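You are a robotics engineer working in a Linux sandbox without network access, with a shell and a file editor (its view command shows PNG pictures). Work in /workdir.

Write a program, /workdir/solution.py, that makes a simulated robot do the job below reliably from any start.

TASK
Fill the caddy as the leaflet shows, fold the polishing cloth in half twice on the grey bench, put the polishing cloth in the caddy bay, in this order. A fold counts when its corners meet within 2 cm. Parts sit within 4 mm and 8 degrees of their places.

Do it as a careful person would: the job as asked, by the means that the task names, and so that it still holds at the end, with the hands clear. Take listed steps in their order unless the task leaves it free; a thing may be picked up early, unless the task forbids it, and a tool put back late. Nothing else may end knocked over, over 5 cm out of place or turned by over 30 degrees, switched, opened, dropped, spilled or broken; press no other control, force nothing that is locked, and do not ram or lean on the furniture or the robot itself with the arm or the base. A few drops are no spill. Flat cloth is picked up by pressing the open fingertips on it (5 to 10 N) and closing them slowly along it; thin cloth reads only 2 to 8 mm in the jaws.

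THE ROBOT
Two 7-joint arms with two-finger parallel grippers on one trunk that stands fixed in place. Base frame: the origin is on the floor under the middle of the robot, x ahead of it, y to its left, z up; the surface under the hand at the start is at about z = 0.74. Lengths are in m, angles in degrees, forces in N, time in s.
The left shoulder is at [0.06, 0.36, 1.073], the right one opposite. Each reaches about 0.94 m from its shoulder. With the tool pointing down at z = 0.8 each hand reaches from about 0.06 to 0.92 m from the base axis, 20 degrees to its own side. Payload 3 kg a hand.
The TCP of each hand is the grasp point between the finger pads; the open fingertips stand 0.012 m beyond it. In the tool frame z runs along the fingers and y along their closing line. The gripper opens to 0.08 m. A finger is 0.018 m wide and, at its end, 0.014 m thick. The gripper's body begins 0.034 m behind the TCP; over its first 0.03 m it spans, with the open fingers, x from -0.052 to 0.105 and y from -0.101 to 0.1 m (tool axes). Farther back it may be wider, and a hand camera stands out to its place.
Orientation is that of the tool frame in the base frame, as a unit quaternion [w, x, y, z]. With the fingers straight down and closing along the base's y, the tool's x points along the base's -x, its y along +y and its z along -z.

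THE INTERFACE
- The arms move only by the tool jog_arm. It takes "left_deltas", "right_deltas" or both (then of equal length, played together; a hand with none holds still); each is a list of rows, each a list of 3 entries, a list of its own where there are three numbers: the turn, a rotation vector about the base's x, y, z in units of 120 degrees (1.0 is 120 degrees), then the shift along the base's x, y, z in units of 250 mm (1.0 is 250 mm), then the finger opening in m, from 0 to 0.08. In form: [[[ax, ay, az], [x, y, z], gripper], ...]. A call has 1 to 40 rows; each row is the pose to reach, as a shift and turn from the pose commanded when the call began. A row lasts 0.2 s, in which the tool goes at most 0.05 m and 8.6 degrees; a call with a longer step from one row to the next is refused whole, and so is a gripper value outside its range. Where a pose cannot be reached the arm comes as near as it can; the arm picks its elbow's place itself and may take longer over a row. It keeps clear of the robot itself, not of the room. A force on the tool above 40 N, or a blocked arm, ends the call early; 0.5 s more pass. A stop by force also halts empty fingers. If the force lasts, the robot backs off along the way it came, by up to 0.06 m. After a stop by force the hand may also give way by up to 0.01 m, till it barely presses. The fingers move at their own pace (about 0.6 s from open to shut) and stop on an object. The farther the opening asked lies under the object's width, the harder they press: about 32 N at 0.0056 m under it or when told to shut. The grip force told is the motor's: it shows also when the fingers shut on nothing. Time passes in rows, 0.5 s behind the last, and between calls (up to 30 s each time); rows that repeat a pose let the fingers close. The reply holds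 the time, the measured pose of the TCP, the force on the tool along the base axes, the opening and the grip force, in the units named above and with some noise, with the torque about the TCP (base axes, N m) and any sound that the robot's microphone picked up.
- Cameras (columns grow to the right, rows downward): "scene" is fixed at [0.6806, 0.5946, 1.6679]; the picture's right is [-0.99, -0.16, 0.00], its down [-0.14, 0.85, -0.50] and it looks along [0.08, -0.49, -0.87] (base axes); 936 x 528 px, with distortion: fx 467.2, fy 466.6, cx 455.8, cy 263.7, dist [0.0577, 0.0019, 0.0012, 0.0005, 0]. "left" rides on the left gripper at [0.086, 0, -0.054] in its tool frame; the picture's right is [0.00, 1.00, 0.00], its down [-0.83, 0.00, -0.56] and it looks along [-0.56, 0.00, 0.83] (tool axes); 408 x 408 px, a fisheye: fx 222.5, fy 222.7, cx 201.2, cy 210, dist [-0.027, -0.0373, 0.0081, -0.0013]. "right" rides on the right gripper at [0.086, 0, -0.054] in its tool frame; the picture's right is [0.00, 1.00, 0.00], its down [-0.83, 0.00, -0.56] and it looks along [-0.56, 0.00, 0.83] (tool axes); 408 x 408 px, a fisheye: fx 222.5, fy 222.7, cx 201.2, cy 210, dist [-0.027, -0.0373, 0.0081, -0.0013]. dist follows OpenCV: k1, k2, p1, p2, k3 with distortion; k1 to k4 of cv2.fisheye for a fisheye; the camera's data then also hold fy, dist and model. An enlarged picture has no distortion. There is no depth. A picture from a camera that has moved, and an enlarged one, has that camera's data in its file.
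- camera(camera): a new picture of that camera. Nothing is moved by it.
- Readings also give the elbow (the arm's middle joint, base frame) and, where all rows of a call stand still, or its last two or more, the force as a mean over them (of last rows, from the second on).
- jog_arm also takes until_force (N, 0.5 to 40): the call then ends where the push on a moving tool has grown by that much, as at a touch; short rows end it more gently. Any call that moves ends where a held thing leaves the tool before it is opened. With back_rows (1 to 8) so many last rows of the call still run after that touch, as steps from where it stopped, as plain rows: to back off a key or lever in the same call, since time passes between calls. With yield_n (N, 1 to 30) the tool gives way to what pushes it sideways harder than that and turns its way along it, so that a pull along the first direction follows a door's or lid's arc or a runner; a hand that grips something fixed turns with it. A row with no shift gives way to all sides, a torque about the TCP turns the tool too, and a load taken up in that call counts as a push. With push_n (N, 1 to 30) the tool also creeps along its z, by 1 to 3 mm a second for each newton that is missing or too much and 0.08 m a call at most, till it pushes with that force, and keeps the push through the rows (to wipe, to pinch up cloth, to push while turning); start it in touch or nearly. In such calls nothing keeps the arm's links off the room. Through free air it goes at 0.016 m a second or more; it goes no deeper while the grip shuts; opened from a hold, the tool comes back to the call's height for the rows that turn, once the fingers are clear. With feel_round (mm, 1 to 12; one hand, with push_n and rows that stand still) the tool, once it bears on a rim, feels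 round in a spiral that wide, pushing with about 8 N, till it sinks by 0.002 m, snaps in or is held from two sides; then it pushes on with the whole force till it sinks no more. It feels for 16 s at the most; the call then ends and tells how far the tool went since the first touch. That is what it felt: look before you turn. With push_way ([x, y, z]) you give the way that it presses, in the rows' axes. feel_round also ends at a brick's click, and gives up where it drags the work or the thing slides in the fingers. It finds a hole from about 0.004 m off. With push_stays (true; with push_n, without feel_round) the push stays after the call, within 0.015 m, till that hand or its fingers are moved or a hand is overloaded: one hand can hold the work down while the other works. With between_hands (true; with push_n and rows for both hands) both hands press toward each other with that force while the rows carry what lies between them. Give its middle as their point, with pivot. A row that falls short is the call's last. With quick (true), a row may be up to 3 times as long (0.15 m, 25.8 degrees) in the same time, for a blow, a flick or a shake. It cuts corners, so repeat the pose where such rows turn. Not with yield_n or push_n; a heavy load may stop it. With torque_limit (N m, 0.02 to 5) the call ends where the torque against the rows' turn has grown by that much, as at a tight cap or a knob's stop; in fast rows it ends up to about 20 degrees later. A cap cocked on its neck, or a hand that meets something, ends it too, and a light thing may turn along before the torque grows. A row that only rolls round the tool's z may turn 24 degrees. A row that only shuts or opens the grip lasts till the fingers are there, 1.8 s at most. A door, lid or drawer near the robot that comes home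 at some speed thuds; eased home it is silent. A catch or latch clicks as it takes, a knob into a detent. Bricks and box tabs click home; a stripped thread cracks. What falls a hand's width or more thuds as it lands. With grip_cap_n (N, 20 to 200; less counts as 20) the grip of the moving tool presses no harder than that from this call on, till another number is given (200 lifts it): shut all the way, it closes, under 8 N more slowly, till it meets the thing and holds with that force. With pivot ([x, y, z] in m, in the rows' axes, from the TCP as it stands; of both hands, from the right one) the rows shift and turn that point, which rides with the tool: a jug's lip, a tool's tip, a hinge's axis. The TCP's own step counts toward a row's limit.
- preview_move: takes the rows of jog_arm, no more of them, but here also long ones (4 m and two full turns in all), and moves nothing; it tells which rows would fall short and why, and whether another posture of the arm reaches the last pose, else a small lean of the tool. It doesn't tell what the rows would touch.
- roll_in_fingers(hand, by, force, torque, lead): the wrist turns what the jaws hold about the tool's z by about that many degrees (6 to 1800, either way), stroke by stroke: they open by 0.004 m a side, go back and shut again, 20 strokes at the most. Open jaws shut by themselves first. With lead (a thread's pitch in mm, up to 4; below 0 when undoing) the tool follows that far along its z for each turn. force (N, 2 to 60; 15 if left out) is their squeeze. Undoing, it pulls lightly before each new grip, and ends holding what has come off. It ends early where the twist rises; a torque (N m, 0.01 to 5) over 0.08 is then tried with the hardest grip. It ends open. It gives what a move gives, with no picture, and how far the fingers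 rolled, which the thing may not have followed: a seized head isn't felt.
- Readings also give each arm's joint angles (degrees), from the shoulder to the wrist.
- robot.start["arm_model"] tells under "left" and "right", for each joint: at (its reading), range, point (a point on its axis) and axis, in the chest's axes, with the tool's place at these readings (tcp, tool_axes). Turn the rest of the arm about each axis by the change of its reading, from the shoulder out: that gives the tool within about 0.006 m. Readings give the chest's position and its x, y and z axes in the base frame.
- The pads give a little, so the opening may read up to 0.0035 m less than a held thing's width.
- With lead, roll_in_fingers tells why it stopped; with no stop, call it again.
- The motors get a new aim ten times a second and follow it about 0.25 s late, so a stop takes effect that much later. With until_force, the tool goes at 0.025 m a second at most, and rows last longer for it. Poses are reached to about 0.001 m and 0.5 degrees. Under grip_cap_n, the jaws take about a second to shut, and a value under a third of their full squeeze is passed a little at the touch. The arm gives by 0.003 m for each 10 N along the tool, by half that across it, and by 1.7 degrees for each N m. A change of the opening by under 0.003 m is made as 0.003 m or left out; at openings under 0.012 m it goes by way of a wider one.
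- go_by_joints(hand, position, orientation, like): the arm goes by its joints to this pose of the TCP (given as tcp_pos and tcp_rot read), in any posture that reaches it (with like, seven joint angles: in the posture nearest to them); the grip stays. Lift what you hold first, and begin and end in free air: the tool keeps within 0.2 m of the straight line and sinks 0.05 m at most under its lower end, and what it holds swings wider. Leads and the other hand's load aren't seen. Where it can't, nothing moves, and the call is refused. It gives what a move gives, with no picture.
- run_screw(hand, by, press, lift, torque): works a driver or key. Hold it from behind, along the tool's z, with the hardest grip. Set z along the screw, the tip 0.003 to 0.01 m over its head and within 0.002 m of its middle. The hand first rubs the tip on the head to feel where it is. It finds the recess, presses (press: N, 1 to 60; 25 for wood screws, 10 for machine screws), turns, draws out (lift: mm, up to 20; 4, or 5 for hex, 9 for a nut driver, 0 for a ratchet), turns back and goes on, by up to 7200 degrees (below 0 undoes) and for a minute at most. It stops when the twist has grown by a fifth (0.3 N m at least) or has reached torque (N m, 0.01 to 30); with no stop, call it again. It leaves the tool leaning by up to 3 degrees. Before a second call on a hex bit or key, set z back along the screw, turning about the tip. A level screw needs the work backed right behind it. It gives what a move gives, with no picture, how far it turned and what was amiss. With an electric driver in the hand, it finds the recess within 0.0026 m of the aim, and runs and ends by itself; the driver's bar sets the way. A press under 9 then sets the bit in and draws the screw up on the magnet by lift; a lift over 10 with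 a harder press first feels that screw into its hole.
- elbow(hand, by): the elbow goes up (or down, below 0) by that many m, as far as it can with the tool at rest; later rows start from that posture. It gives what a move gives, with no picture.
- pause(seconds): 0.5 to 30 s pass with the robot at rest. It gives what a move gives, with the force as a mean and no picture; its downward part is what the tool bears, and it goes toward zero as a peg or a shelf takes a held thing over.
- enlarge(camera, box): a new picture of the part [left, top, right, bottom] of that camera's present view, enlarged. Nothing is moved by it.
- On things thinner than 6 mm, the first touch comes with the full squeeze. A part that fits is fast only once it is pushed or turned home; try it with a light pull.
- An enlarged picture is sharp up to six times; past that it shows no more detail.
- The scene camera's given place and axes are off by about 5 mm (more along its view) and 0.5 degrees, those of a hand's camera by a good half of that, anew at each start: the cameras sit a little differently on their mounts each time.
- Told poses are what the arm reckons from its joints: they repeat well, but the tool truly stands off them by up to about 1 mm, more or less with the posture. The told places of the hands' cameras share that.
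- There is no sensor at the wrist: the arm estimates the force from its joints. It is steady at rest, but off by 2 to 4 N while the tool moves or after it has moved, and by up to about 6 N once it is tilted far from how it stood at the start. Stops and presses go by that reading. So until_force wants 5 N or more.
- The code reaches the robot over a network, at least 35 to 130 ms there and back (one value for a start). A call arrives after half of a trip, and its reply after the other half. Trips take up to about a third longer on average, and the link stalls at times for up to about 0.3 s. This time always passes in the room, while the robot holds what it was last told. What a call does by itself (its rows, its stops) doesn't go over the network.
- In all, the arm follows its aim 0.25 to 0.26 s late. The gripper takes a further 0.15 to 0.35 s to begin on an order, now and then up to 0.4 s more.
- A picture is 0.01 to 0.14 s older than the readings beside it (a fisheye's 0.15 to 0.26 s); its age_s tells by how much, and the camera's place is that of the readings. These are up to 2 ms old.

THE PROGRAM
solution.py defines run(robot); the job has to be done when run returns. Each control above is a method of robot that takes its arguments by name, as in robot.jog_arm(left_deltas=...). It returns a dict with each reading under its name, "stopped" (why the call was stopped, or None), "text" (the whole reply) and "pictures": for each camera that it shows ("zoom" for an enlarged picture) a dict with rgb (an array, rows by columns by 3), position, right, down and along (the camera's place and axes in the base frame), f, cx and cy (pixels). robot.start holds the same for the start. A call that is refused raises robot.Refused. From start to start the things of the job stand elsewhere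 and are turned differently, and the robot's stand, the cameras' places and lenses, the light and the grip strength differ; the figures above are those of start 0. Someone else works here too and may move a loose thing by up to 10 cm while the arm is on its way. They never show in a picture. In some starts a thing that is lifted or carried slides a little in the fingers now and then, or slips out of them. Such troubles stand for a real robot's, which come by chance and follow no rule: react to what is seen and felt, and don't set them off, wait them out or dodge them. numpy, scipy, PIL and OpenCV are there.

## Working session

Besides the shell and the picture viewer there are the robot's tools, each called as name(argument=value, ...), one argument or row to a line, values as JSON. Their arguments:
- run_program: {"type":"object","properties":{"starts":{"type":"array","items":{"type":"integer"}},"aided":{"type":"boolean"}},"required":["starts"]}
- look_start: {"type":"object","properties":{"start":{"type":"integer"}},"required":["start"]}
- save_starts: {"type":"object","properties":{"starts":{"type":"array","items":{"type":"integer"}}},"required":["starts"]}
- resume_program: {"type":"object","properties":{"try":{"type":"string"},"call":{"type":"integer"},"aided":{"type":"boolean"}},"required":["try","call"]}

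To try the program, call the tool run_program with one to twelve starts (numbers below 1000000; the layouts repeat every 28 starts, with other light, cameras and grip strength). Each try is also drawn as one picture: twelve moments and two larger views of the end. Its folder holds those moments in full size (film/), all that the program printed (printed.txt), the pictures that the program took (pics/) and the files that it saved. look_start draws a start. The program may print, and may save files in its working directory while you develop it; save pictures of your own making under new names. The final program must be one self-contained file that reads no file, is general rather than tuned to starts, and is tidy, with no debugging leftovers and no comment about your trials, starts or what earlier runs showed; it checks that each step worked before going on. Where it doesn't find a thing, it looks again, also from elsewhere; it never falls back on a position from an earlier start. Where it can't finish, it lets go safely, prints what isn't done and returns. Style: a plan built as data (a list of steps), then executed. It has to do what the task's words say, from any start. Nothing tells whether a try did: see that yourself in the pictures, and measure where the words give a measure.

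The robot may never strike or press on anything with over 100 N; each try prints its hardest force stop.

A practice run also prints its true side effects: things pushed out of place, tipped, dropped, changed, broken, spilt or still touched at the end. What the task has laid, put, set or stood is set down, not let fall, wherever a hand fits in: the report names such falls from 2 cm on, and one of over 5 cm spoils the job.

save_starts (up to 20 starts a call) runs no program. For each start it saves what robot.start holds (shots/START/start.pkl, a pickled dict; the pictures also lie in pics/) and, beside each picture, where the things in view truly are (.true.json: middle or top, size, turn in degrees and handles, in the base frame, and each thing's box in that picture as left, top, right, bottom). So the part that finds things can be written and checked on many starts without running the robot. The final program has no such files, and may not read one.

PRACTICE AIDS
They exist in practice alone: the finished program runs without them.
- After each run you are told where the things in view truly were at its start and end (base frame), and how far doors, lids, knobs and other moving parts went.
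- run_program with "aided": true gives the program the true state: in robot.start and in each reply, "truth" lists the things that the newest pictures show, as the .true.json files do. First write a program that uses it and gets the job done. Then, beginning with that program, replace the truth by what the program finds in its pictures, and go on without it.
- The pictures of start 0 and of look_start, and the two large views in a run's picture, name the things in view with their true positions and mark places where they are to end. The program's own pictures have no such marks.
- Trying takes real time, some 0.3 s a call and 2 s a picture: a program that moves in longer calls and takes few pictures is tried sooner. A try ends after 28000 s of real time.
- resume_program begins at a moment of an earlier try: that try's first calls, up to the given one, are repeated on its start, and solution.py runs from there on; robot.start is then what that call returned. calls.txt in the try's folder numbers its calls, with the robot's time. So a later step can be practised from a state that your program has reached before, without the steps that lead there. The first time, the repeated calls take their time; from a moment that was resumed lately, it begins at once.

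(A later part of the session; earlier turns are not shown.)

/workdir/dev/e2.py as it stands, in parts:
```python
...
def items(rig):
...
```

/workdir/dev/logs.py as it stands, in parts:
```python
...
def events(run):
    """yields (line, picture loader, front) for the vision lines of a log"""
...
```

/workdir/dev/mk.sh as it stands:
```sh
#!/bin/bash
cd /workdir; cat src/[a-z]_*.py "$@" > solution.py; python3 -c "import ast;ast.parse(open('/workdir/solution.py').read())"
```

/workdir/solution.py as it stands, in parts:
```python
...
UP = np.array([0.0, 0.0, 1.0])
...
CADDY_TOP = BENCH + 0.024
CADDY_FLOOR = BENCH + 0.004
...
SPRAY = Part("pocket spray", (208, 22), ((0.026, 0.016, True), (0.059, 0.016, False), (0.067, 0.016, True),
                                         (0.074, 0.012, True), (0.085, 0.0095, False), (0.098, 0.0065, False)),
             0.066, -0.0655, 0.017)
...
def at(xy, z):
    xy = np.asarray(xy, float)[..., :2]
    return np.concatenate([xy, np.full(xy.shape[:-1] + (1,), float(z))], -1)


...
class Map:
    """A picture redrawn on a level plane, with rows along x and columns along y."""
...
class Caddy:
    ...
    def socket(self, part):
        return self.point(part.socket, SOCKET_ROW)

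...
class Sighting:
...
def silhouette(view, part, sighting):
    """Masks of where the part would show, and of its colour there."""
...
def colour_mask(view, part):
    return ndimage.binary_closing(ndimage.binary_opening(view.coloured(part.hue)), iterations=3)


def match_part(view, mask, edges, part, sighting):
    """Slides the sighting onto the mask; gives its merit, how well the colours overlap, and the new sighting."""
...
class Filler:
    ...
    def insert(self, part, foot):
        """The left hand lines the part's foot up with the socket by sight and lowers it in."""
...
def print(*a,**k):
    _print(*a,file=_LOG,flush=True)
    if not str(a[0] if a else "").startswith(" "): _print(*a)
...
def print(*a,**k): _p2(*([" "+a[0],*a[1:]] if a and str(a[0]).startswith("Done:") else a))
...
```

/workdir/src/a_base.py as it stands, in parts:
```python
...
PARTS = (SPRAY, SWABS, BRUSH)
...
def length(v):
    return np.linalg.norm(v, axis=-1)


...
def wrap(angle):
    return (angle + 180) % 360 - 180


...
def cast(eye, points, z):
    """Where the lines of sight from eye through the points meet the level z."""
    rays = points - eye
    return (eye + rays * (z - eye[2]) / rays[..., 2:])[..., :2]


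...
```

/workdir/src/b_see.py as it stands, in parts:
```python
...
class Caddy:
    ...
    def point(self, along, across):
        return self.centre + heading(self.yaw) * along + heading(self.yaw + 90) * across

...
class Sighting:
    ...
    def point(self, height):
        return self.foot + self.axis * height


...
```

run_program(
  starts=[280,281,282,283,284,285,286,293,294,295,299,302],
  aided=true,
)

```text
start 280: the program ran to its end; ended at 572 s after 329 calls; force stops 0; side effects: none; picture: runs/059_start280/film.png
truly, at the start (base frame, m): care caddy middle [0.741, 0.37, 0.752], turned -88.0 degrees; pocket spray middle [0.738, -0.225, 0.789], turned -90.0 degrees; swab tube middle [0.83, -0.212, 0.776], turned -110.0 degrees; dusting brush middle [0.634, -0.246, 0.781], turned -89.0 degrees; polishing cloth middle [0.741, 0.036, 0.755], its own corners [[0.773, 0.102, 0.746], [0.71, 0.059, 0.741], [0.699, -0.083, 0.741], [0.845, 0.063, 0.741]], 25% lying open; grey bench top [0.938, 0.125, 0.74], turned -90.0 degrees; caddy bay top [0.713, 0.369, 0.744], turned -88.0 degrees
truly, at the end (base frame, m): care caddy middle [0.741, 0.37, 0.752], turned -88.0 degrees; pocket spray middle [0.837, 0.44, 0.793], turned -28.0 degrees; swab tube middle [0.839, 0.369, 0.78], turned -105.0 degrees; dusting brush middle [0.841, 0.305, 0.785], turned -69.0 degrees; polishing cloth middle [0.711, 0.367, 0.748], its own corners [[0.639, 0.296, 0.747], [0.644, 0.302, 0.749], [0.646, 0.301, 0.756], [0.644, 0.299, 0.746]], 27% lying open; grey bench top [0.938, 0.125, 0.74], turned -90.0 degrees; caddy bay top [0.713, 0.369, 0.744], turned -88.0 degrees
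The job is done.
[8, 7, 10, 6] diag 12,4 fold1 7 worst 12 calls 328

start 281: the program ran to its end; ended at 582 s after 346 calls; force stops 0; side effects: none; picture: runs/059_start281/film.png
truly, at the start (base frame, m): care caddy middle [0.838, 0.248, 0.752], turned 18.0 degrees; pocket spray middle [0.688, -0.275, 0.789], turned -90.0 degrees; swab tube middle [0.797, -0.27, 0.776], turned -88.0 degrees; dusting brush middle [0.593, -0.246, 0.781], turned -83.0 degrees; polishing cloth middle [0.691, -0.014, 0.755], its own corners [[0.723, 0.052, 0.746], [0.66, 0.009, 0.741], [0.649, -0.133, 0.741], [0.795, 0.013, 0.741]], 25% lying open; grey bench top [0.888, 0.075, 0.74], turned -90.0 degrees; caddy bay top [0.847, 0.221, 0.744], turned 18.0 degrees
truly, at the end (base frame, m): care caddy middle [0.837, 0.248, 0.752], turned 18.0 degrees; pocket spray middle [0.742, 0.32, 0.793], turned -30.0 degrees; swab tube middle [0.81, 0.342, 0.78], turned -45.0 degrees; dusting brush middle [0.87, 0.361, 0.785], turned -43.0 degrees; polishing cloth middle [0.846, 0.219, 0.748], its own corners [[0.794, 0.139, 0.746], [0.795, 0.134, 0.746], [0.8, 0.133, 0.747], [0.791, 0.146, 0.745]], 26% lying open; grey bench top [0.888, 0.075, 0.74], turned -90.0 degrees; caddy bay top [0.846, 0.221, 0.744], turned 18.0 degrees
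The job is done.
[5, 5, 16, 8] diag 9,13 fold1 8 worst 16 calls 345

start 282: the program ran to its end; ended at 577 s after 342 calls; force stops 0; side effects: none; picture: runs/059_start282/film.png
truly, at the start (base frame, m): care caddy middle [0.683, 0.341, 0.752], turned 178.0 degrees; pocket spray middle [0.538, -0.225, 0.789], turned -90.0 degrees; swab tube middle [0.615, -0.199, 0.776], turned -89.0 degrees; dusting brush middle [0.434, -0.253, 0.781], turned -110.0 degrees; polishing cloth middle [0.541, 0.036, 0.755], its own corners [[0.573, 0.102, 0.746], [0.51, 0.058, 0.741], [0.499, -0.083, 0.741], [0.645, 0.063, 0.741]], 25% lying open; grey bench top [0.738, 0.125, 0.74], turned -90.0 degrees; caddy bay top [0.684, 0.369, 0.744], turned 178.0 degrees; care caddy leaflet middle [0.946, 0.162, 0.873], turned -82.0 degrees
truly, at the end (base frame, m): care caddy middle [0.682, 0.341, 0.752], turned 178.0 degrees; pocket spray middle [0.744, 0.241, 0.793], turned -23.0 degrees; swab tube middle [0.674, 0.244, 0.78], turned -24.0 degrees; dusting brush middle [0.61, 0.245, 0.785], turned -47.0 degrees; polishing cloth middle [0.677, 0.368, 0.748], its own corners [[0.615, 0.445, 0.748], [0.612, 0.437, 0.748], [0.615, 0.439, 0.749], [0.616, 0.441, 0.746]], 26% lying open; grey bench top [0.738, 0.125, 0.74], turned -90.0 degrees; caddy bay top [0.683, 0.369, 0.744], turned 178.0 degrees
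The job is done.
es [9, 4, 4, 5] diag 6,6 fold1 5 worst 9 calls 341

start 283: the program ran to its end; ended at 581 s after 331 calls; force stops 0; side effects: none; picture: runs/059_start283/film.png
truly, at the start (base frame, m): care caddy middle [0.667, 0.325, 0.752], turned 168.0 degrees; pocket spray middle [0.538, -0.275, 0.789], turned -90.0 degrees; swab tube middle [0.628, -0.25, 0.776], turned -106.0 degrees; dusting brush middle [0.445, -0.274, 0.781], turned -89.0 degrees; polishing cloth middle [0.541, -0.014, 0.755], its own corners [[0.573, 0.052, 0.746], [0.51, 0.009, 0.741], [0.499, -0.133, 0.741], [0.645, 0.013, 0.741]], 25% lying open; grey bench top [0.738, 0.075, 0.74], turned -90.0 degrees; caddy bay top [0.673, 0.353, 0.744], turned 168.0 degrees; care caddy leaflet middle [0.952, -0.018, 0.873], turned -81.0 degrees
truly, at the end (base frame, m): care caddy middle [0.667, 0.325, 0.752], turned 168.0 degrees; pocket spray middle [0.709, 0.215, 0.793], turned -22.0 degrees; swab tube middle [0.641, 0.23, 0.78], turned -29.0 degrees; dusting brush middle [0.578, 0.245, 0.785], turned -23.0 degrees; polishing cloth middle [0.669, 0.357, 0.748], its own corners [[0.624, 0.446, 0.746], [0.624, 0.446, 0.748], [0.62, 0.439, 0.749], [0.628, 0.44, 0.745]], 27% lying open; grey bench top [0.738, 0.075, 0.74], turned -90.0 degrees; caddy bay top [0.673, 0.353, 0.744], turned 168.0 degrees
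The job is done.
es [2, 8, 9, 7] diag 9,8 fold1 8 worst 9 calls 330

start 284: the program ran to its end; ended at 641 s after 375 calls; force stops 0; side effects: none; picture: runs/059_start284/film.png
truly, at the start (base frame, m): care caddy middle [0.783, 0.377, 0.752], turned 89.0 degrees; pocket spray middle [0.638, -0.275, 0.789], turned -90.0 degrees; swab tube middle [0.739, -0.257, 0.776], turned -97.0 degrees; dusting brush middle [0.523, -0.277, 0.781], turned -110.0 degrees; polishing cloth middle [0.641, -0.014, 0.755], its own corners [[0.673, 0.052, 0.746], [0.61, 0.009, 0.741], [0.599, -0.133, 0.741], [0.745, 0.013, 0.741]], 25% lying open; grey bench top [0.838, 0.075, 0.74], turned -90.0 degrees; caddy bay top [0.811, 0.377, 0.744], turned 89.0 degrees
truly, at the end (base frame, m): care caddy middle [0.783, 0.377, 0.752], turned 89.0 degrees; pocket spray middle [0.683, 0.314, 0.793], turned -21.0 degrees; swab tube middle [0.684, 0.384, 0.78], turned -76.0 degrees; dusting brush middle [0.686, 0.448, 0.785], turned -7.0 degrees; polishing cloth middle [0.82, 0.374, 0.748], its own corners [[0.884, 0.295, 0.748], [0.877, 0.299, 0.749], [0.88, 0.301, 0.75], [0.884, 0.301, 0.746]], 27% lying open; grey bench top [0.838, 0.075, 0.74], turned -90.0 degrees; caddy bay top [0.811, 0.377, 0.744], turned 89.0 degrees
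The job is done.
es [8, 4, 6, 6] diag 7,8 fold1 6 worst 8 calls 374

start 285: the program ran to its end; ended at 565 s after 326 calls; force stops 0; side effects: none; picture: runs/059_start285/film.png
truly, at the start (base frame, m): care caddy middle [0.688, 0.303, 0.752], turned -90.0 degrees; pocket spray middle [0.688, -0.325, 0.789], turned -90.0 degrees; swab tube middle [0.799, -0.313, 0.776], turned -88.0 degrees; dusting brush middle [0.59, -0.321, 0.781], turned -83.0 degrees; polishing cloth middle [0.691, -0.064, 0.755], its own corners [[0.723, 0.002, 0.746], [0.66, -0.042, 0.741], [0.649, -0.183, 0.741], [0.795, -0.037, 0.741]], 25% lying open; grey bench top [0.888, 0.025, 0.74], turned -90.0 degrees; caddy bay top [0.66, 0.304, 0.744], turned -90.0 degrees
truly, at the end (base frame, m): care caddy middle [0.688, 0.303, 0.752], turned -90.0 degrees; pocket spray middle [0.785, 0.369, 0.793], turned -15.0 degrees; swab tube middle [0.785, 0.298, 0.78], turned 14.0 degrees; dusting brush middle [0.785, 0.235, 0.785], turned -45.0 degrees; polishing cloth middle [0.655, 0.302, 0.748], its own corners [[0.585, 0.234, 0.746], [0.58, 0.238, 0.747], [0.584, 0.237, 0.751], [0.587, 0.237, 0.745]], 27% lying open; grey bench top [0.888, 0.025, 0.74], turned -90.0 degrees; caddy bay top [0.66, 0.304, 0.744], turned -90.0 degrees
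The job is done.
es [6, 6, 7, 4] diag 6,7 fold1 6 worst 7 calls 325

start 286: the program ran to its end; ended at 543 s after 320 calls; force stops 0; side effects: none; picture: runs/059_start286/film.png
truly, at the start (base frame, m): care caddy middle [0.758, 0.331, 0.752], turned 2.0 degrees; pocket spray middle [0.638, -0.225, 0.789], turned -90.0 degrees; swab tube middle [0.729, -0.199, 0.776], turned -121.0 degrees; dusting brush middle [0.543, -0.214, 0.781], turned -82.0 degrees; polishing cloth middle [0.641, 0.036, 0.755], its own corners [[0.673, 0.102, 0.746], [0.61, 0.058, 0.741], [0.599, -0.083, 0.741], [0.745, 0.063, 0.741]], 25% lying open; grey bench top [0.838, 0.125, 0.74], turned -90.0 degrees; caddy bay top [0.759, 0.303, 0.744], turned 2.0 degrees
truly, at the end (base frame, m): care caddy middle [0.758, 0.331, 0.752], turned 2.0 degrees; pocket spray middle [0.687, 0.426, 0.793], turned -20.0 degrees; swab tube middle [0.757, 0.428, 0.78], turned -11.0 degrees; dusting brush middle [0.821, 0.431, 0.785], turned -17.0 degrees; polishing cloth middle [0.76, 0.298, 0.748], its own corners [[0.686, 0.231, 0.747], [0.692, 0.231, 0.749], [0.693, 0.231, 0.75], [0.689, 0.233, 0.745]], 26% lying open; grey bench top [0.838, 0.125, 0.74], turned -90.0 degrees; caddy bay top [0.759, 0.303, 0.744], turned 2.0 degrees
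The job is done.
es [6, 1, 7, 4] diag 8,5 fold1 4 worst 8 calls 319

start 293: the program ran to its end; ended at 568 s after 327 calls; force stops 0; side effects: none; picture: runs/059_start293/film.png
truly, at the start (base frame, m): care caddy middle [0.762, 0.316, 0.752], turned -174.0 degrees; pocket spray middle [0.638, -0.275, 0.789], turned -90.0 degrees; swab tube middle [0.726, -0.263, 0.776], turned -87.0 degrees; dusting brush middle [0.524, -0.256, 0.781], turned -77.0 degrees; polishing cloth middle [0.641, -0.014, 0.755], its own corners [[0.673, 0.052, 0.746], [0.61, 0.009, 0.741], [0.599, -0.133, 0.741], [0.745, 0.013, 0.741]], 25% lying open; grey bench top [0.838, 0.075, 0.74], turned -90.0 degrees; caddy bay top [0.759, 0.344, 0.744], turned -174.0 degrees
truly, at the end (base frame, m): care caddy middle [0.762, 0.316, 0.752], turned -174.0 degrees; pocket spray middle [0.837, 0.226, 0.793], turned -31.0 degrees; swab tube middle [0.768, 0.219, 0.78], turned -49.0 degrees; dusting brush middle [0.704, 0.211, 0.785], turned -25.0 degrees; polishing cloth middle [0.756, 0.348, 0.748], its own corners [[0.681, 0.412, 0.747], [0.683, 0.409, 0.749], [0.681, 0.408, 0.75], [0.684, 0.408, 0.746]], 27% lying open; grey bench top [0.838, 0.075, 0.74], turned -90.0 degrees; caddy bay top [0.759, 0.344, 0.744], turned -174.0 degrees
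The job is done.
es [4, 2, 5, 5] diag 5,3 fold1 5 worst 5 calls 326

start 294: the program ran to its end; ended at 354 s after 206 calls; force stops 0; side effects: none; picture: runs/059_start294/film.png
truly, at the start (base frame, m): care caddy middle [0.676, 0.477, 0.752], turned 87.0 degrees; pocket spray middle [0.538, -0.225, 0.789], turned -90.0 degrees; swab tube middle [0.632, -0.201, 0.776], turned -89.0 degrees; dusting brush middle [0.451, -0.209, 0.781], turned -101.0 degrees; polishing cloth middle [0.541, 0.036, 0.755], its own corners [[0.573, 0.102, 0.746], [0.51, 0.059, 0.741], [0.499, -0.083, 0.741], [0.645, 0.063, 0.741]], 25% lying open; grey bench top [0.738, 0.125, 0.74], turned -90.0 degrees; caddy bay top [0.704, 0.476, 0.744], turned 87.0 degrees
truly, at the end (base frame, m): care caddy middle [0.676, 0.477, 0.752], turned 87.0 degrees; pocket spray middle [0.575, 0.416, 0.793], turned -6.0 degrees; swab tube middle [0.632, -0.201, 0.776], turned -89.0 degrees; dusting brush middle [0.451, -0.209, 0.781], turned -101.0 degrees; polishing cloth middle [0.541, 0.036, 0.755], its own corners [[0.573, 0.102, 0.746], [0.51, 0.059, 0.741], [0.499, -0.083, 0.741], [0.645, 0.063, 0.741]], 25% lying open; grey bench top [0.738, 0.125, 0.74], turned -90.0 degrees; caddy bay top [0.704, 0.476, 0.744], turned 87.0 degrees
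Trouble (stand the pocket spray in its socket): stopped in row 7 (right hand): the arm was blocked (forearm on something outside); the commanded pose is now the measured one
Trouble (stand the pocket spray in its socket): stopped in row 7 (right hand): the arm was blocked (forearm on something outside); the commanded pose is now the measured one
Trouble (stand the pocket spray in its socket): stopped in row 7 (right hand): the arm was blocked (forearm on something outside); the commanded pose is now the measured one
Trouble (stand the pocket spray in its socket): stopped in row 7 (right hand): the arm was blocked (forearm on something outside); the commanded pose is now the measured one
Trouble (stand the pocket spray in its socket): stopped in row 7 (right hand): the arm was blocked (forearm on something outside); the commanded pose is now the measured one
Trouble (stand the pocket spray in its socket): stopped in row 7 (right hand): the arm was blocked (forearm on something outside); the commanded pose is now the measured one
Trouble (stand the pocket spray in its socket): stopped in row 6 (right hand): the arm was blocked (forearm on something outside); the commanded pose is now the measured one
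Trouble (stand the pocket spray in its socket): stopped in row 5 (right hand): the arm was blocked (forearm on something outside); the commanded pose is now the measured one
Trouble (stand the pocket spray in its socket): stopped in row 5 (right hand): the arm was blocked (forearm on something outside); the commanded pose is now the measured one
Trouble (stand the pocket spray in its socket): stopped in row 6 (right hand): the arm was blocked (forearm on something outside); the commanded pose is now the measured one
Not done: stand the pocket spray in its socket
Not done: stand the swab tube in its socket
Not done: stand the dusting brush in its socket
Not done: spread the cloth out
Not done: fold the cloth in half
Not done: fold the cloth in half again
Not done: press the fold flat
Not done: lay the cloth in the bay
Not done: see that the cloth lies within the bay
Not done: press its corners flat
06, 82] diag 199,135 fold1 142 worst 206 calls 205

start 295: the program ran to its end; ended at 638 s after 368 calls; force stops 0; side effects: none; picture: runs/059_start295/film.png
truly, at the start (base frame, m): care caddy middle [0.854, 0.251, 0.752], turned -9.0 degrees; pocket spray middle [0.738, -0.225, 0.789], turned -90.0 degrees; swab tube middle [0.83, -0.226, 0.776], turned -90.0 degrees; dusting brush middle [0.627, -0.216, 0.781], turned -68.0 degrees; polishing cloth middle [0.739, 0.039, 0.754], its own corners [[0.771, 0.109, 0.741], [0.704, 0.051, 0.741], [0.688, -0.074, 0.741], [0.853, 0.071, 0.741]], 28% lying open; grey bench top [0.938, 0.125, 0.74], turned -90.0 degrees; caddy bay top [0.85, 0.223, 0.744], turned -9.0 degrees
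truly, at the end (base frame, m): care caddy middle [0.813, 0.25, 0.752], turned -10.0 degrees; pocket spray middle [0.765, 0.358, 0.793], turned -36.0 degrees; swab tube middle [0.834, 0.346, 0.78], turned -6.0 degrees; dusting brush middle [0.897, 0.335, 0.785], turned 4.0 degrees; polishing cloth middle [0.806, 0.222, 0.749], its own corners [[0.719, 0.172, 0.748], [0.729, 0.17, 0.748], [0.728, 0.168, 0.75], [0.726, 0.172, 0.745]], 26% lying open; grey bench top [0.938, 0.125, 0.74], turned -90.0 degrees; caddy bay top [0.808, 0.223, 0.744], turned -10.0 degrees
The job is done.
[10, 3, 7, 8] diag 10,5 fold1 8 worst 10 calls 367

start 299: the program ran to its end; ended at 508 s after 278 calls; force stops 0; side effects: none; picture: runs/059_start299/film.png
truly, at the start (base frame, m): care caddy middle [0.718, 0.419, 0.752], turned 163.0 degrees; pocket spray middle [0.588, -0.275, 0.789], turned -90.0 degrees; swab tube middle [0.683, -0.256, 0.776], turned -64.0 degrees; dusting brush middle [0.496, -0.27, 0.781], turned -83.0 degrees; polishing cloth middle [0.591, -0.014, 0.755], its own corners [[0.623, 0.052, 0.746], [0.56, 0.009, 0.741], [0.549, -0.133, 0.741], [0.695, 0.013, 0.741]], 25% lying open; grey bench top [0.788, 0.075, 0.74], turned -90.0 degrees; caddy bay top [0.726, 0.446, 0.744], turned 163.0 degrees
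truly, at the end (base frame, m): care caddy middle [0.718, 0.419, 0.752], turned 163.0 degrees; pocket spray middle [0.751, 0.306, 0.793], turned -20.0 degrees; swab tube middle [0.683, -0.256, 0.776], turned -64.0 degrees; dusting brush middle [0.496, -0.27, 0.781], turned -83.0 degrees; polishing cloth middle [0.591, -0.014, 0.755], its own corners [[0.623, 0.052, 0.746], [0.56, 0.009, 0.741], [0.549, -0.133, 0.741], [0.695, 0.013, 0.741]], 25% lying open; grey bench top [0.788, 0.075, 0.74], turned -90.0 degrees; caddy bay top [0.726, 0.446, 0.744], turned 163.0 degrees
Trouble (stand the pocket spray in its socket): the pocket spray is not in sight
Trouble (stand the pocket spray in its socket): the pocket spray is not in sight
Trouble (stand the pocket spray in its socket): the pocket spray is not in sight
Trouble (stand the pocket spray in its socket): the pocket spray is not in sight
Trouble (stand the pocket spray in its socket): the pocket spray is not in sight
Trouble (stand the pocket spray in its socket): the pocket spray is not in sight
Trouble (stand the pocket spray in its socket): the pocket spray is not in sight
Trouble (stand the pocket spray in its socket): the pocket spray is not in sight
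Trouble (stand the pocket spray in its socket): the pocket spray is not in sight
Trouble (stand the pocket spray in its socket): the pocket spray is not in sight
Not done: stand the pocket spray in its socket
Not done: stand the swab tube in its socket
Not done: stand the dusting brush in its socket
Not done: spread the cloth out
Not done: fold the cloth in half
Not done: fold the cloth in half again
Not done: press the fold flat
Not done: lay the cloth in the bay
Not done: see that the cloth lies within the bay
Not done: press its corners flat
06, 82] diag 199,135 fold1 142 worst 206 calls 277

start 302: the program ran to its end; ended at 541 s after 315 calls; force stops 0; side effects: none; picture: runs/059_start302/film.png
truly, at the start (base frame, m): care caddy middle [0.601, 0.253, 0.752], turned 5.0 degrees; pocket spray middle [0.488, -0.275, 0.789], turned -90.0 degrees; swab tube middle [0.578, -0.275, 0.776], turned -90.0 degrees; dusting brush middle [0.4, -0.246, 0.781], turned -101.0 degrees; polishing cloth middle [0.491, -0.014, 0.755], its own corners [[0.523, 0.052, 0.746], [0.46, 0.009, 0.741], [0.449, -0.133, 0.741], [0.595, 0.013, 0.741]], 25% lying open; grey bench top [0.688, 0.075, 0.74], turned -90.0 degrees; caddy bay top [0.603, 0.225, 0.744], turned 5.0 degrees; care caddy leaflet middle [0.893, 0.155, 0.873], turned -81.0 degrees
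truly, at the end (base frame, m): care caddy middle [0.601, 0.253, 0.752], turned 5.0 degrees; pocket spray middle [0.525, 0.345, 0.793], turned -8.0 degrees; swab tube middle [0.595, 0.351, 0.78], turned -31.0 degrees; dusting brush middle [0.659, 0.356, 0.785], turned -35.0 degrees; polishing cloth middle [0.607, 0.222, 0.748], its own corners [[0.538, 0.15, 0.748], [0.543, 0.151, 0.749], [0.542, 0.153, 0.755], [0.542, 0.152, 0.746]], 26% lying open; grey bench top [0.688, 0.075, 0.74], turned -90.0 degrees; caddy bay top [0.603, 0.225, 0.744], turned 5.0 degrees; care caddy leaflet middle [0.893, 0.155, 0.873], turned -81.0 degrees
The job is done.
es [5, 6, 9, 5] diag 9,3 fold1 6 worst 9 calls 314
```

```bash
cd /workdir; for s in 294 299; do echo "=== $s"; awk '/== insert/{c++} c>=1' runs/059_start$s/log.txt | cut -c1-220 | sed -n 8,52p; done
```

```text
=== 294
   > find_part pocket spray  -> {'foot': '[0.4103, -0.0015, 0.74]', 'axis': '[0.0, 0.0, 1.0]', 'sunk': '0.0000'} TRUE [0.409, -0.002, 0.789] tilt 0 z [0.74, 0.838]
  #60 t=101.8 real=116 n=1  l [0.4092, -0.0023, 0.8584] F[1.9, -1.6, 1.2] w0.068 ey0.29 
  #61 t=104.6 real=118 n=11 {'until_force': 8} l [0.4099, -0.0019, 0.8062] F[2.4, 1.4, 0.9] w0.068 ey0.28 
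  #62 t=106.2 real=119 n=1 {'grip_cap_n': 40} l [0.41, -0.0018, 0.8064] F[2.6, 1.5, 0.8] w0.0308 ey0.27 
  #63 t=107.4 real=121 n=3  l [0.4097, -0.0015, 0.9212] F[0.3, -0.3, -0.6] w0.0308 ey0.30 
  #64 joints left [46.0, 20.0, 0.0, 110.0, 0.0, 50.0, -0.0] -> [45.3, 5.8, 0.6, 135.9, -0.2, 38.5, -0.1] [0.4108, -0.002, 0.9215] 
  #65 t=113.2 real=128 n=16  l [0.5736, 0.417, 0.8701] F[1.3, -1.4, 1.2] w0.0306 ey0.34 
  #66 enlarge {'camera': 'left', 'box': [140, 142, 257, 260]}
   > find_socket pocket spray [0.5742, 0.4165] -> [0.5747, 0.4166] 
   > find_foot pocket spray [0.5741, 0.4169, 0.8037] -> [0.5726, 0.4179, 0.8037] TRUE [0.573, 0.417, 0.849] tilt 0 z [0.8, 0.898]
  #67 t=114.9 real=131 n=4  l [0.5758, 0.416, 0.849] F[2.5, 1.3, 0.8] w0.0306 ey0.34 
  #68 t=117.4 real=134 n=10 {'until_force': 6} l [0.5757, 0.4159, 0.8139] F[0.8, -2.0, 0.0] w0.0306 ey0.33 stopped in row 9 (left hand): the force on the tool changed by as much as was asked; the commanded pose now li
  #69 t=118.6 real=135 n=1  l [0.5757, 0.4159, 0.8138] F[0.8, -2.2, 0.1] w0.0536 ey0.33 
  #70 t=119.5 real=136 n=2  l [0.5758, 0.4159, 0.8746] F[1.8, 0.0, 1.0] w0.0536 ey0.34 
  #71 t=121.7 real=138 n=8  l [0.6174, 0.4765, 1.0589] F[2.0, 0.0, 0.3] w0.0536 ey0.37 
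  #72 camera {'camera': 'left'}
   > find_caddy   -> {'centre': '[0.6751, 0.4768]', 'yaw': '87.0000'} TRUE [0.676, 0.477, 0.752] 87.0
  #73 t=125.5 real=149 n=7  l [0.549, 0.4134, 0.9333] F[2.6, -2.8, -0.4] w0.0536 ey0.37 
  #74 camera {'camera': 'left'}
   > socket_miss pocket spray  -> inf 
  #75 t=127.7 real=152 n=7  l [0.4745, 0.2259, 0.939] F[2.0, -0.6, -0.1] w0.0536 ey0.36 
  #76 t=130.3 real=155 n=10  l [0.4007, 0.0372, 0.9443] F[1.6, -2.2, 1.3] w0.0536 ey0.33 
  #77 camera {'camera': 'left'}
   > find_part swab tube  -> {'foot': '[0.6939, -0.2816, 0.7505]', 'axis': '[-0.5878, 0.809, 0.0]', 'sunk': '0.0000'} TRUE [0.632, -0.201, 0.776] tilt 0 z [0.74, 0.812]
   > find_part dusting brush  -> {'foot': '[0.4516, -0.2117, 0.74]', 'axis': '[0.0, 0.0, 1.0]', 'sunk': '0.0000'} TRUE [0.451, -0.209, 0.781] tilt 0 z [0.74, 0.823]
  #78 t=133.6 real=163 n=6  l [0.4603, 0.1838, 0.9721] F[2.8, -1.8, 0.5] w0.0796 ey0.37 
  #79 t=135.6 real=165 n=7  l [0.5205, 0.3301, 1.0001] F[0.8, -0.7, -0.4] w0.0796 ey0.38 
  #80 t=138.4 real=168 n=11  r [0.4621, -0.1799, 0.986] F[0.9, -1.7, 0.9] w0.0797 ey-0.36 
  #81 camera {'camera': 'right'}
   > find_part swab tube  -> {'foot': '[0.6344, -0.2018, 0.74]', 'axis': '[0.0, 0.0, 1.0]', 'sunk': '0.0000'} TRUE [0.632, -0.201, 0.776] tilt 0 z [0.74, 0.812]
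   > find_part dusting brush  -> {'foot': '[0.4514, -0.2109, 0.74]', 'axis': '[0.0, 0.0, 1.0]', 'sunk': '0.0000'} TRUE [0.451, -0.209, 0.781] tilt 0 z [0.74, 0.823]
  #82 t=141.5 real=175 n=6  r [0.4252, -0.1315, 0.9858] F[2.0, -0.6, 1.4] w0.0797 ey-0.38 
  #83 t=143.9 real=177 n=9  r [0.389, -0.0849, 0.986] F[0.1, -2.7, 0.6] w0.0797 ey-0.39 
  #84 elbow {'hand': 'right', 'by': 0.05}
  #85 camera {'camera': 'right'}
   > find_part swab tube  -> {'foot': '[0.6365, -0.2035, 0.74]', 'axis': '[0.0, 0.0, 1.0]', 'sunk': '0.0000'} TRUE [0.632, -0.201, 0.776] tilt 0 z [0.74, 0.812]
   > find_part dusting brush  -> {'foot': '[0.4532, -0.2124, 0.74]', 'axis': '[0.0, 0.0, 1.0]', 'sunk': '0.0000'} TRUE [0.451, -0.209, 0.781] tilt 0 z [0.74, 0.823]
  #86 t=149.4 real=187 n=11  r [0.4757, -0.2322, 0.9945] F[-1.2, -1.1, 0.2] w0.0797 ey-0.42 stopped in row 7 (right hand): the arm was blocked (forearm on something outside); the commanded pose is now t the right forearm
Trouble (stand the pocket spray in its socket): stopped in row 7 (right hand): the arm was blocked (forearm on something outside); the commanded pose is now the measured one
  #87 t=151.2 real=188 n=6  r [0.5198, -0.3295, 1.0] F[-0.6, -0.6, -0.2] w0.0797 ey-0.39  stops so far: 1
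  #88 elbow {'hand': 'right', 'by': 0.05}
 == seat at call 88 real 189 pocket spray
  #89 t=154.3 real=192 n=8  l [0.6167, 0.4766, 1.0585] F[2.8, -0.2, -0.8] w0.0796 ey0.37  stops so far: 1
  #90 camera {'camera': 'left'}
   > find_caddy   -> {'centre': '[0.6751, 0.4772]', 'yaw': '87.0000'} TRUE [0.676, 0.477, 0.752] 87.0
=== 299
   > find_part pocket spray  -> {'foot': '[0.4641, -0.0308, 0.74]', 'axis': '[0.0, 0.0, 1.0]', 'sunk': '0.0000'} TRUE [0.462, -0.031, 0.789] tilt 0 z [0.74, 0.838]
  #58 t=97.0 real=110 n=1  l [0.4642, -0.0304, 0.8586] F[-0.2, 0.4, 1.3] w0.0679 ey0.27 
  #59 t=99.8 real=112 n=11 {'until_force': 8} l [0.4641, -0.0306, 0.8065] F[-0.7, -0.2, 0.7] w0.0679 ey0.26 
  #60 t=101.0 real=113 n=1 {'grip_cap_n': 40} l [0.464, -0.0306, 0.8065] F[-0.5, -0.3, 0.8] w0.031 ey0.26 
  #61 t=102.1 real=115 n=3  l [0.4643, -0.0307, 0.9212] F[0.8, 0.4, -1.3] w0.031 ey0.28 
  #62 t=105.9 real=118 n=16  l [0.7518, 0.3065, 0.8711] F[-0.4, -0.1, -2.0] w0.031 ey0.37 
  #63 enlarge {'camera': 'left', 'box': [142, 140, 255, 253]}
   > find_socket pocket spray [0.7518, 0.3067] -> [0.753, 0.3074] 
   > find_foot pocket spray [0.7523, 0.3065, 0.8046] -> [0.7527, 0.3081, 0.8046] TRUE [0.75, 0.306, 0.853] tilt 0 z [0.804, 0.902]
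  #64 t=107.5 real=121 n=4  l [0.7525, 0.306, 0.8482] F[-1.7, -0.2, -1.3] w0.031 ey0.37 
  #65 t=108.7 real=123 n=3  l [0.7525, 0.306, 0.8483] F[-1.7, -0.1, -1.4] w0.031 ey0.37 
  #66 t=109.9 real=124 n=3  l [0.7513, 0.3055, 0.8489] F[-1.3, 0.4, -1.4] w0.031 ey0.37 
  #67 t=111.7 real=126 n=10 {'until_force': 6} l [0.7519, 0.3059, 0.8291] F[0.4, 0.9, -1.0] w0.031 ey0.37 stopped in row 6 (left hand): the force on the tool changed by as much as was asked; the commanded pose now li
  #68 t=113.0 real=128 n=4  l [0.751, 0.3054, 0.8694] F[1.3, 0.7, -1.5] w0.031 ey0.37 
  #69 enlarge {'camera': 'left', 'box': [144, 142, 257, 255]}
   > find_socket pocket spray [0.753, 0.3074] -> [0.7529, 0.3073] 
   > find_foot pocket spray [0.7515, 0.3067, 0.8029] -> [0.7515, 0.3066, 0.8029] TRUE [0.75, 0.305, 0.852] tilt 0 z [0.803, 0.901]
  #70 t=114.6 real=130 n=4  l [0.7524, 0.306, 0.8483] F[-0.6, 0.2, -0.3] w0.031 ey0.37 
  #71 t=116.4 real=133 n=10 {'until_force': 6} l [0.7527, 0.3065, 0.8288] F[0.5, -0.8, -1.3] w0.031 ey0.37 stopped in row 6 (left hand): the force on the tool changed by as much as was asked; the commanded pose now li
  #72 t=117.8 real=134 n=4  l [0.7526, 0.3061, 0.8691] F[0.6, 0.5, -3.0] w0.031 ey0.37 
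  #73 enlarge {'camera': 'left', 'box': [144, 141, 257, 254]}
   > find_socket pocket spray [0.7529, 0.3073] -> [0.753, 0.3074] 
   > find_foot pocket spray [0.7531, 0.3075, 0.8026] -> [0.7534, 0.3076, 0.8026] TRUE [0.751, 0.306, 0.851] tilt 0 z [0.802, 0.901]
  #74 t=119.4 real=138 n=4  l [0.7528, 0.306, 0.8481] F[0.6, 0.1, 0.3] w0.031 ey0.37 
  #75 t=120.6 real=139 n=3  l [0.7517, 0.3058, 0.8489] F[1.3, 0.2, -0.7] w0.031 ey0.37 
  #76 t=121.8 real=140 n=3  l [0.7527, 0.3061, 0.8486] F[1.1, -0.1, -0.9] w0.031 ey0.37 
  #77 t=124.4 real=144 n=10 {'until_force': 6} l [0.7527, 0.3072, 0.8106] F[1.6, 0.2, 0.6] w0.031 ey0.37 stopped in row 10 (left hand): the force on the tool changed by as much as was asked; the commanded pose now l
  #78 t=125.5 real=146 n=1  l [0.7523, 0.3063, 0.8106] F[1.4, 0.7, 0.0] w0.0539 ey0.37 
  #79 t=126.5 real=146 n=2  l [0.7523, 0.3068, 0.8746] F[-1.1, -0.3, -0.8] w0.0539 ey0.37 
  #80 t=128.9 real=148 n=9  l [0.659, 0.4186, 1.059] F[0.3, 0.8, -0.3] w0.0539 ey0.38 
  #81 camera {'camera': 'left'}
   > find_caddy   -> {'centre': '[0.7174, 0.4192]', 'yaw': '163.0000'} TRUE [0.718, 0.419, 0.752] 163.0
  #82 t=132.7 real=155 n=8  l [0.726, 0.3072, 0.9331] F[-0.5, 0.5, -0.5] w0.0539 ey0.37 
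  #83 camera {'camera': 'left'}
   > socket_miss pocket spray  -> inf 
  #84 t=134.7 real=159 n=6  l [0.589, 0.1571, 0.9389] F[0.7, -0.8, 0.3] w0.0539 ey0.34 
  #85 t=137.1 real=160 n=9  l [0.4518, 0.0066, 0.9444] F[0.0, 0.2, -0.1] w0.0539 ey0.31 
  #86 camera {'camera': 'left'}
   > find_part dusting brush  -> {'foot': '[0.4975, -0.2738, 0.74]', 'axis': '[0.0, 0.0, 1.0]', 'sunk': '0.0000'} TRUE [0.496, -0.27, 0.781] tilt 0 z [0.74, 0.823]
  #87 joints left [42.0, 20.0, 0.0, 110.0, 0.0, 50.0, -32.0] -> [43.6, 3.4, -2.1, 138.8, 17.5, 27.0, -47.4] [0.452, 0.0072, 0.9447] 
  #88 t=142.3 real=168 n=6  l [0.4862, 0.1693, 0.9728] F[-0.3, -1.1, -1.6] w0.08 ey0.35 
  #89 t=144.3 real=170 n=7  l [0.5205, 0.33, 0.9996] F[0.3, 0.1, 0.7] w0.08 ey0.37 
  #90 t=147.1 real=173 n=11  r [0.5121, -0.1803, 0.9864] F[1.6, -0.4, 1.1] w0.0798 ey-0.32 
  #91 camera {'camera': 'right'}
   > find_part swab tube  -> {'foot': '[0.6845, -0.2575, 0.74]', 'axis': '[0.0, 0.0, 1.0]', 'sunk': '0.0000'} TRUE [0.683, -0.256, 0.776] tilt 0 z [0.74, 0.812]
```

```bash
cd /workdir; cat dev/s1.py; cat dev/pics.py; cat dev/logs.py; ls runs/059_start294/pics | head -30; grep -h "socket_miss" runs/059_*/log.txt | awk '{print $3,$4,$6}' | sort | uniq -c | sort -k2,2 -k4,4n | awk '{printf "%s %s x%s; ", $2,$4,$1}'
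```

```text
import sys; sys.path.insert(0,'/workdir/dev')
from logs import *
import solution as S
mp=S.match_part; O=[]
def g(*a):
    r=mp(*a); O.append(r[1]); return r
S.match_part=g
for run in sorted(glob.glob('/workdir/runs/05[46]_start*')):
    cad=None; out=[]
    for l,get,front,f,nxt in events(run):
        m=re.search(r"find_caddy.*'centre': '(.*?)', 'yaw': '(.*?)'",l)
        if m: cad=Caddy(np.array(eval(m[1])),float(m[2]))
        if 'stands_in' in l:
            p=next(p for p in PARTS if p.name in l); r=socket_miss(get(),p,cad.socket(p))
            out.append(f"{p.name[:5]} {1000*r:.1f} {O[-1]:.2f}")
    print(run[-3:],out)
import sys,json,glob,pickle; sys.path.insert(0,'/workdir')
from solution import *
from builtins import print
CAM=np.array([[0, 1, 0], [-0.827, 0, -0.562], [-0.562, 0, 0.827]])
def load(f,mount=np.zeros(6),tool=None):
    f=f[:-4] if f.endswith('.png') else f
    d={k:(np.array(v) if isinstance(v,list) else v) for k,v in json.load(open(f+'.json')).items()}
    d['rgb']=cv2.imread(f+'.png')[:,:,::-1].copy()
    if tool is None: tool=np.array([d['right'],d['down'],d['along']]).T@CAM
    return Picture(d,tool,mount)
import sys,re,glob; sys.path.insert(0,'/workdir/dev')
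from pics import *
def events(run):
    """yields (line, picture loader, front) for the vision lines of a log"""
    L=open(run+'/log.txt').read().split('\n'); pics=sorted((p for p in glob.glob(run+'/pics/*.png') if '/000_' not in p),key=lambda p:int(p.split('/')[-1].split('_')[0])); k=-1
    mount={h:np.zeros(6) for h in HANDS}; front=None; hand=None
    for i,l in enumerate(L):
        m=re.match(r"  #\d+ (camera|enlarge) \{'camera': '(\w+)'",l)
        if m: k+=1; hand=m[2]
        if '> fit_mount' in l: a,front=eval(l.split('->')[1]); mount[hand]=np.array(a)
        if l.startswith('   >') and hand in HANDS and k<len(pics):
            def get(f=pics[k],h=hand,mt=mount[hand]):
                return load(f,mt)
            yield l,get,front,pics[k],L[i+1]
000_left.json
000_left.png
000_right.json
000_right.png
000_scene.json
000_scene.png
003_right.json
003_right.png
005_right.json
005_right.png
008_right.json
008_right.png
012_right.json
012_right.png
014_right.json
014_right.png
018_right.json
018_right.png
025_left.json
025_left.png
027_left.json
027_left.png
031_left.json
031_left.png
033_left.json
033_left.png
037_left.json
037_left.png
043_left.json
043_left.png
dusting 0.0009 x1; dusting 0.0010 x1; dusting 0.0011 x1; dusting 0.0014 x1; dusting 0.0016 x1; dusting 0.0023 x1; dusting 0.0024 x1; dusting 0.0025 x1; dusting 0.0028 x2; pocket inf x20; pocket 0.0005 x1; pocket 0.0008 x1; pocket 0.0010 x1; pocket 0.0013 x1; pocket 0.0015 x1; pocket 0.0016 x1; pocket 0.0024 x1; pocket 0.0027 x2; pocket 0.0033 x1; swab 0.0005 x1; swab 0.0010 x1; swab 0.0011 x1; swab 0.0015 x1; swab 0.0017 x1; swab 0.0019 x2; swab 0.0021 x1; swab 0.0023 x1; swab 0.0032 x1; 
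```

```bash
cd /workdir; dev/mk.sh; cat > dev/s3.py <<'P'
import sys; sys.path.insert(0,'/workdir/dev')
from logs import *
import solution as S
ims=[]
for run in ['/workdir/runs/059_start294','/workdir/runs/059_start299','/workdir/runs/059_start280','/workdir/runs/059_start284']:
    for l,get,front,f,nxt in events(run):
        m=re.search(r"find_caddy.*'centre': '(.*?)', 'yaw': '(.*?)'",l)
        if m: cad=Caddy(np.array(eval(m[1])),float(m[2]))
        if 'socket_miss' in l:
            p=SPRAY; pic=get(); view=Map(pic,cad.socket(p),0.1,CADDY_TOP,0.001)
            seated = Sighting(at(cad.socket(p), CADDY_FLOOR), UP, CADDY_TOP - CADDY_FLOOR)
            mask=colour_mask(view,p); wh,co=silhouette(view,p,seated)
            a=view.rgb.clip(0,255).astype(np.uint8); b=a.copy(); b[...,0]=mask*255; b[...,1]=co*255
            print(run[-3:],mask.sum(),co.sum(),match_part(view, mask, np.zeros(mask.shape), p, seated)[1])
            ims.append(np.vstack([a,b])[...,::-1]); break
cv2.imwrite('/workdir/out/a.png',cv2.resize(np.hstack(ims),None,fx=1.8,fy=1.8))
P
cd /tmp; python3 /workdir/dev/s3.py
```

```text
294 2887 1122 0.21767889356584486
299 1505 1105 0.18515165233137165
280 1075 1121 0.7113884555382215
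284 1183 1116 0.8050314465408805
```

View /workdir/out/a.png

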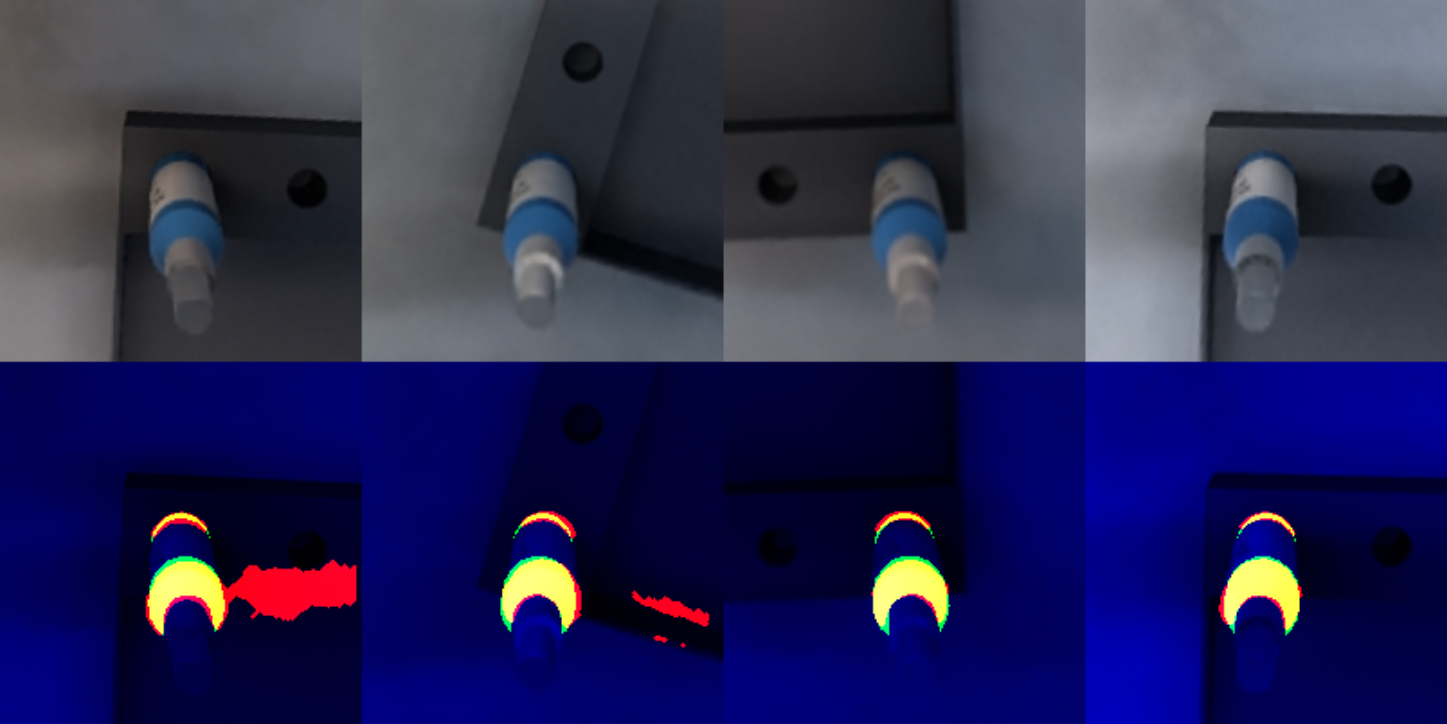

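```bash
cd /workdir; cat > dev/s4.py <<'P'
import sys; sys.path.insert(0,'/workdir/dev')
from logs import *
from collections import defaultdict
R=defaultdict(list)
def hsv_of(self):
    lit = self.rgb[(self.rgb.min(-1) > 25) & (self.rgb.min(-1) > 0.65 * self.rgb.max(-1))]
    grey = np.median(lit, 0) if len(lit) > 50 else np.ones(3)
    return cv2.cvtColor((self.rgb * grey.mean() / grey / 255).astype(np.float32), cv2.COLOR_RGB2HSV)
for run in sorted(glob.glob('/workdir/runs/05[469]_start*')):
    n=0
    for l,get,front,f,nxt in events(run):
        m=re.search(r"find_caddy.*'centre': '(.*?)', 'yaw': '(.*?)'",l)
        if m: cad=Caddy(np.array(eval(m[1])),float(m[2]))
        s=None
        if 'socket_miss' in l or 'stands_in' in l:
            p=next(p for p in PARTS if p.name in l); s=Sighting(at(cad.socket(p), CADDY_FLOOR), UP, CADDY_TOP - CADDY_FLOOR); kind='sock'
            n+=1
            if n>4: break
        m=re.search(r"find_part (\w+ \w+) .*'foot': '(.*?)', 'axis': '(.*?)'.*TRUE (\[.*?\])",l)
        if m:
            p=next(p for p in PARTS if p.name in l); s=Sighting(np.array(eval(m[2])),np.array(eval(m[3]))); kind='free'
            if length(s.point(p.height/2)-eval(m[4]))>0.012: s=None
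        if s is None: continue
        pic=get(); view=Map(pic,cast(pic.eye,s.point(p.colour_middle),CADDY_TOP),0.1,CADDY_TOP,0.001); wh,co=silhouette(view,p,s); h=cv2.blur(hsv_of(view),(1,1))
        inn=ndimage.binary_erosion(co,iterations=3); out=~ndimage.binary_dilation(wh,iterations=8)&view.seen&(abs(wrap(h[...,0]-p.hue[0]))<p.hue[1])&(h[...,2]>0.1)
        if inn.sum()<20: continue
        so=np.sort(h[...,1][out]); 
        R[p.name,kind].append((np.median(h[...,1][inn]),np.percentile(h[...,1][inn],20),np.median(h[...,2][inn]),so[-60] if len(so)>60 else 0))
for k,v in R.items():
    v=np.array(v); print(k,len(v),'inside median pct0/5/50',np.percentile(v[:,0],[0,5,50]).round(2),'p20',np.percentile(v[:,1],[0,5,50]).round(2),'val',np.percentile(v[:,2],[0,5,50]).round(2),'outside pct50/95/100',np.percentile(v[:,3],[50,95,100]).round(2))
P
cd /tmp; python3 /workdir/dev/s4.py
```

```text
('pocket spray', 'free') 154 inside median pct0/5/50 [0.62 0.64 0.68] p20 [0.54 0.6  0.65] val [0.25 0.34 0.45] outside pct50/95/100 [0.12 0.17 0.2 ]
('swab tube', 'free') 300 inside median pct0/5/50 [0.43 0.48 0.59] p20 [0.26 0.3  0.48] val [0.2  0.25 0.38] outside pct50/95/100 [0.02 0.09 0.12]
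('dusting brush', 'free') 309 inside median pct0/5/50 [0.51 0.62 0.72] p20 [0.48 0.57 0.65] val [0.13 0.19 0.28] outside pct50/95/100 [0.03 0.06 0.08]
('pocket spray', 'sock') 42 inside median pct0/5/50 [0.6  0.61 0.64] p20 [0.54 0.57 0.6 ] val [0.27 0.32 0.41] outside pct50/95/100 [0.12 0.34 0.34]
('swab tube', 'sock') 33 inside median pct0/5/50 [0.54 0.54 0.57] p20 [0.4  0.45 0.51] val [0.19 0.2  0.25] outside pct50/95/100 [0.   0.06 0.07]
('dusting brush', 'sock') 33 inside median pct0/5/50 [0.83 0.85 0.87] p20 [0.8  0.82 0.84] val [0.19 0.2  0.23] outside pct50/95/100 [0.05 0.16 0.18]
```

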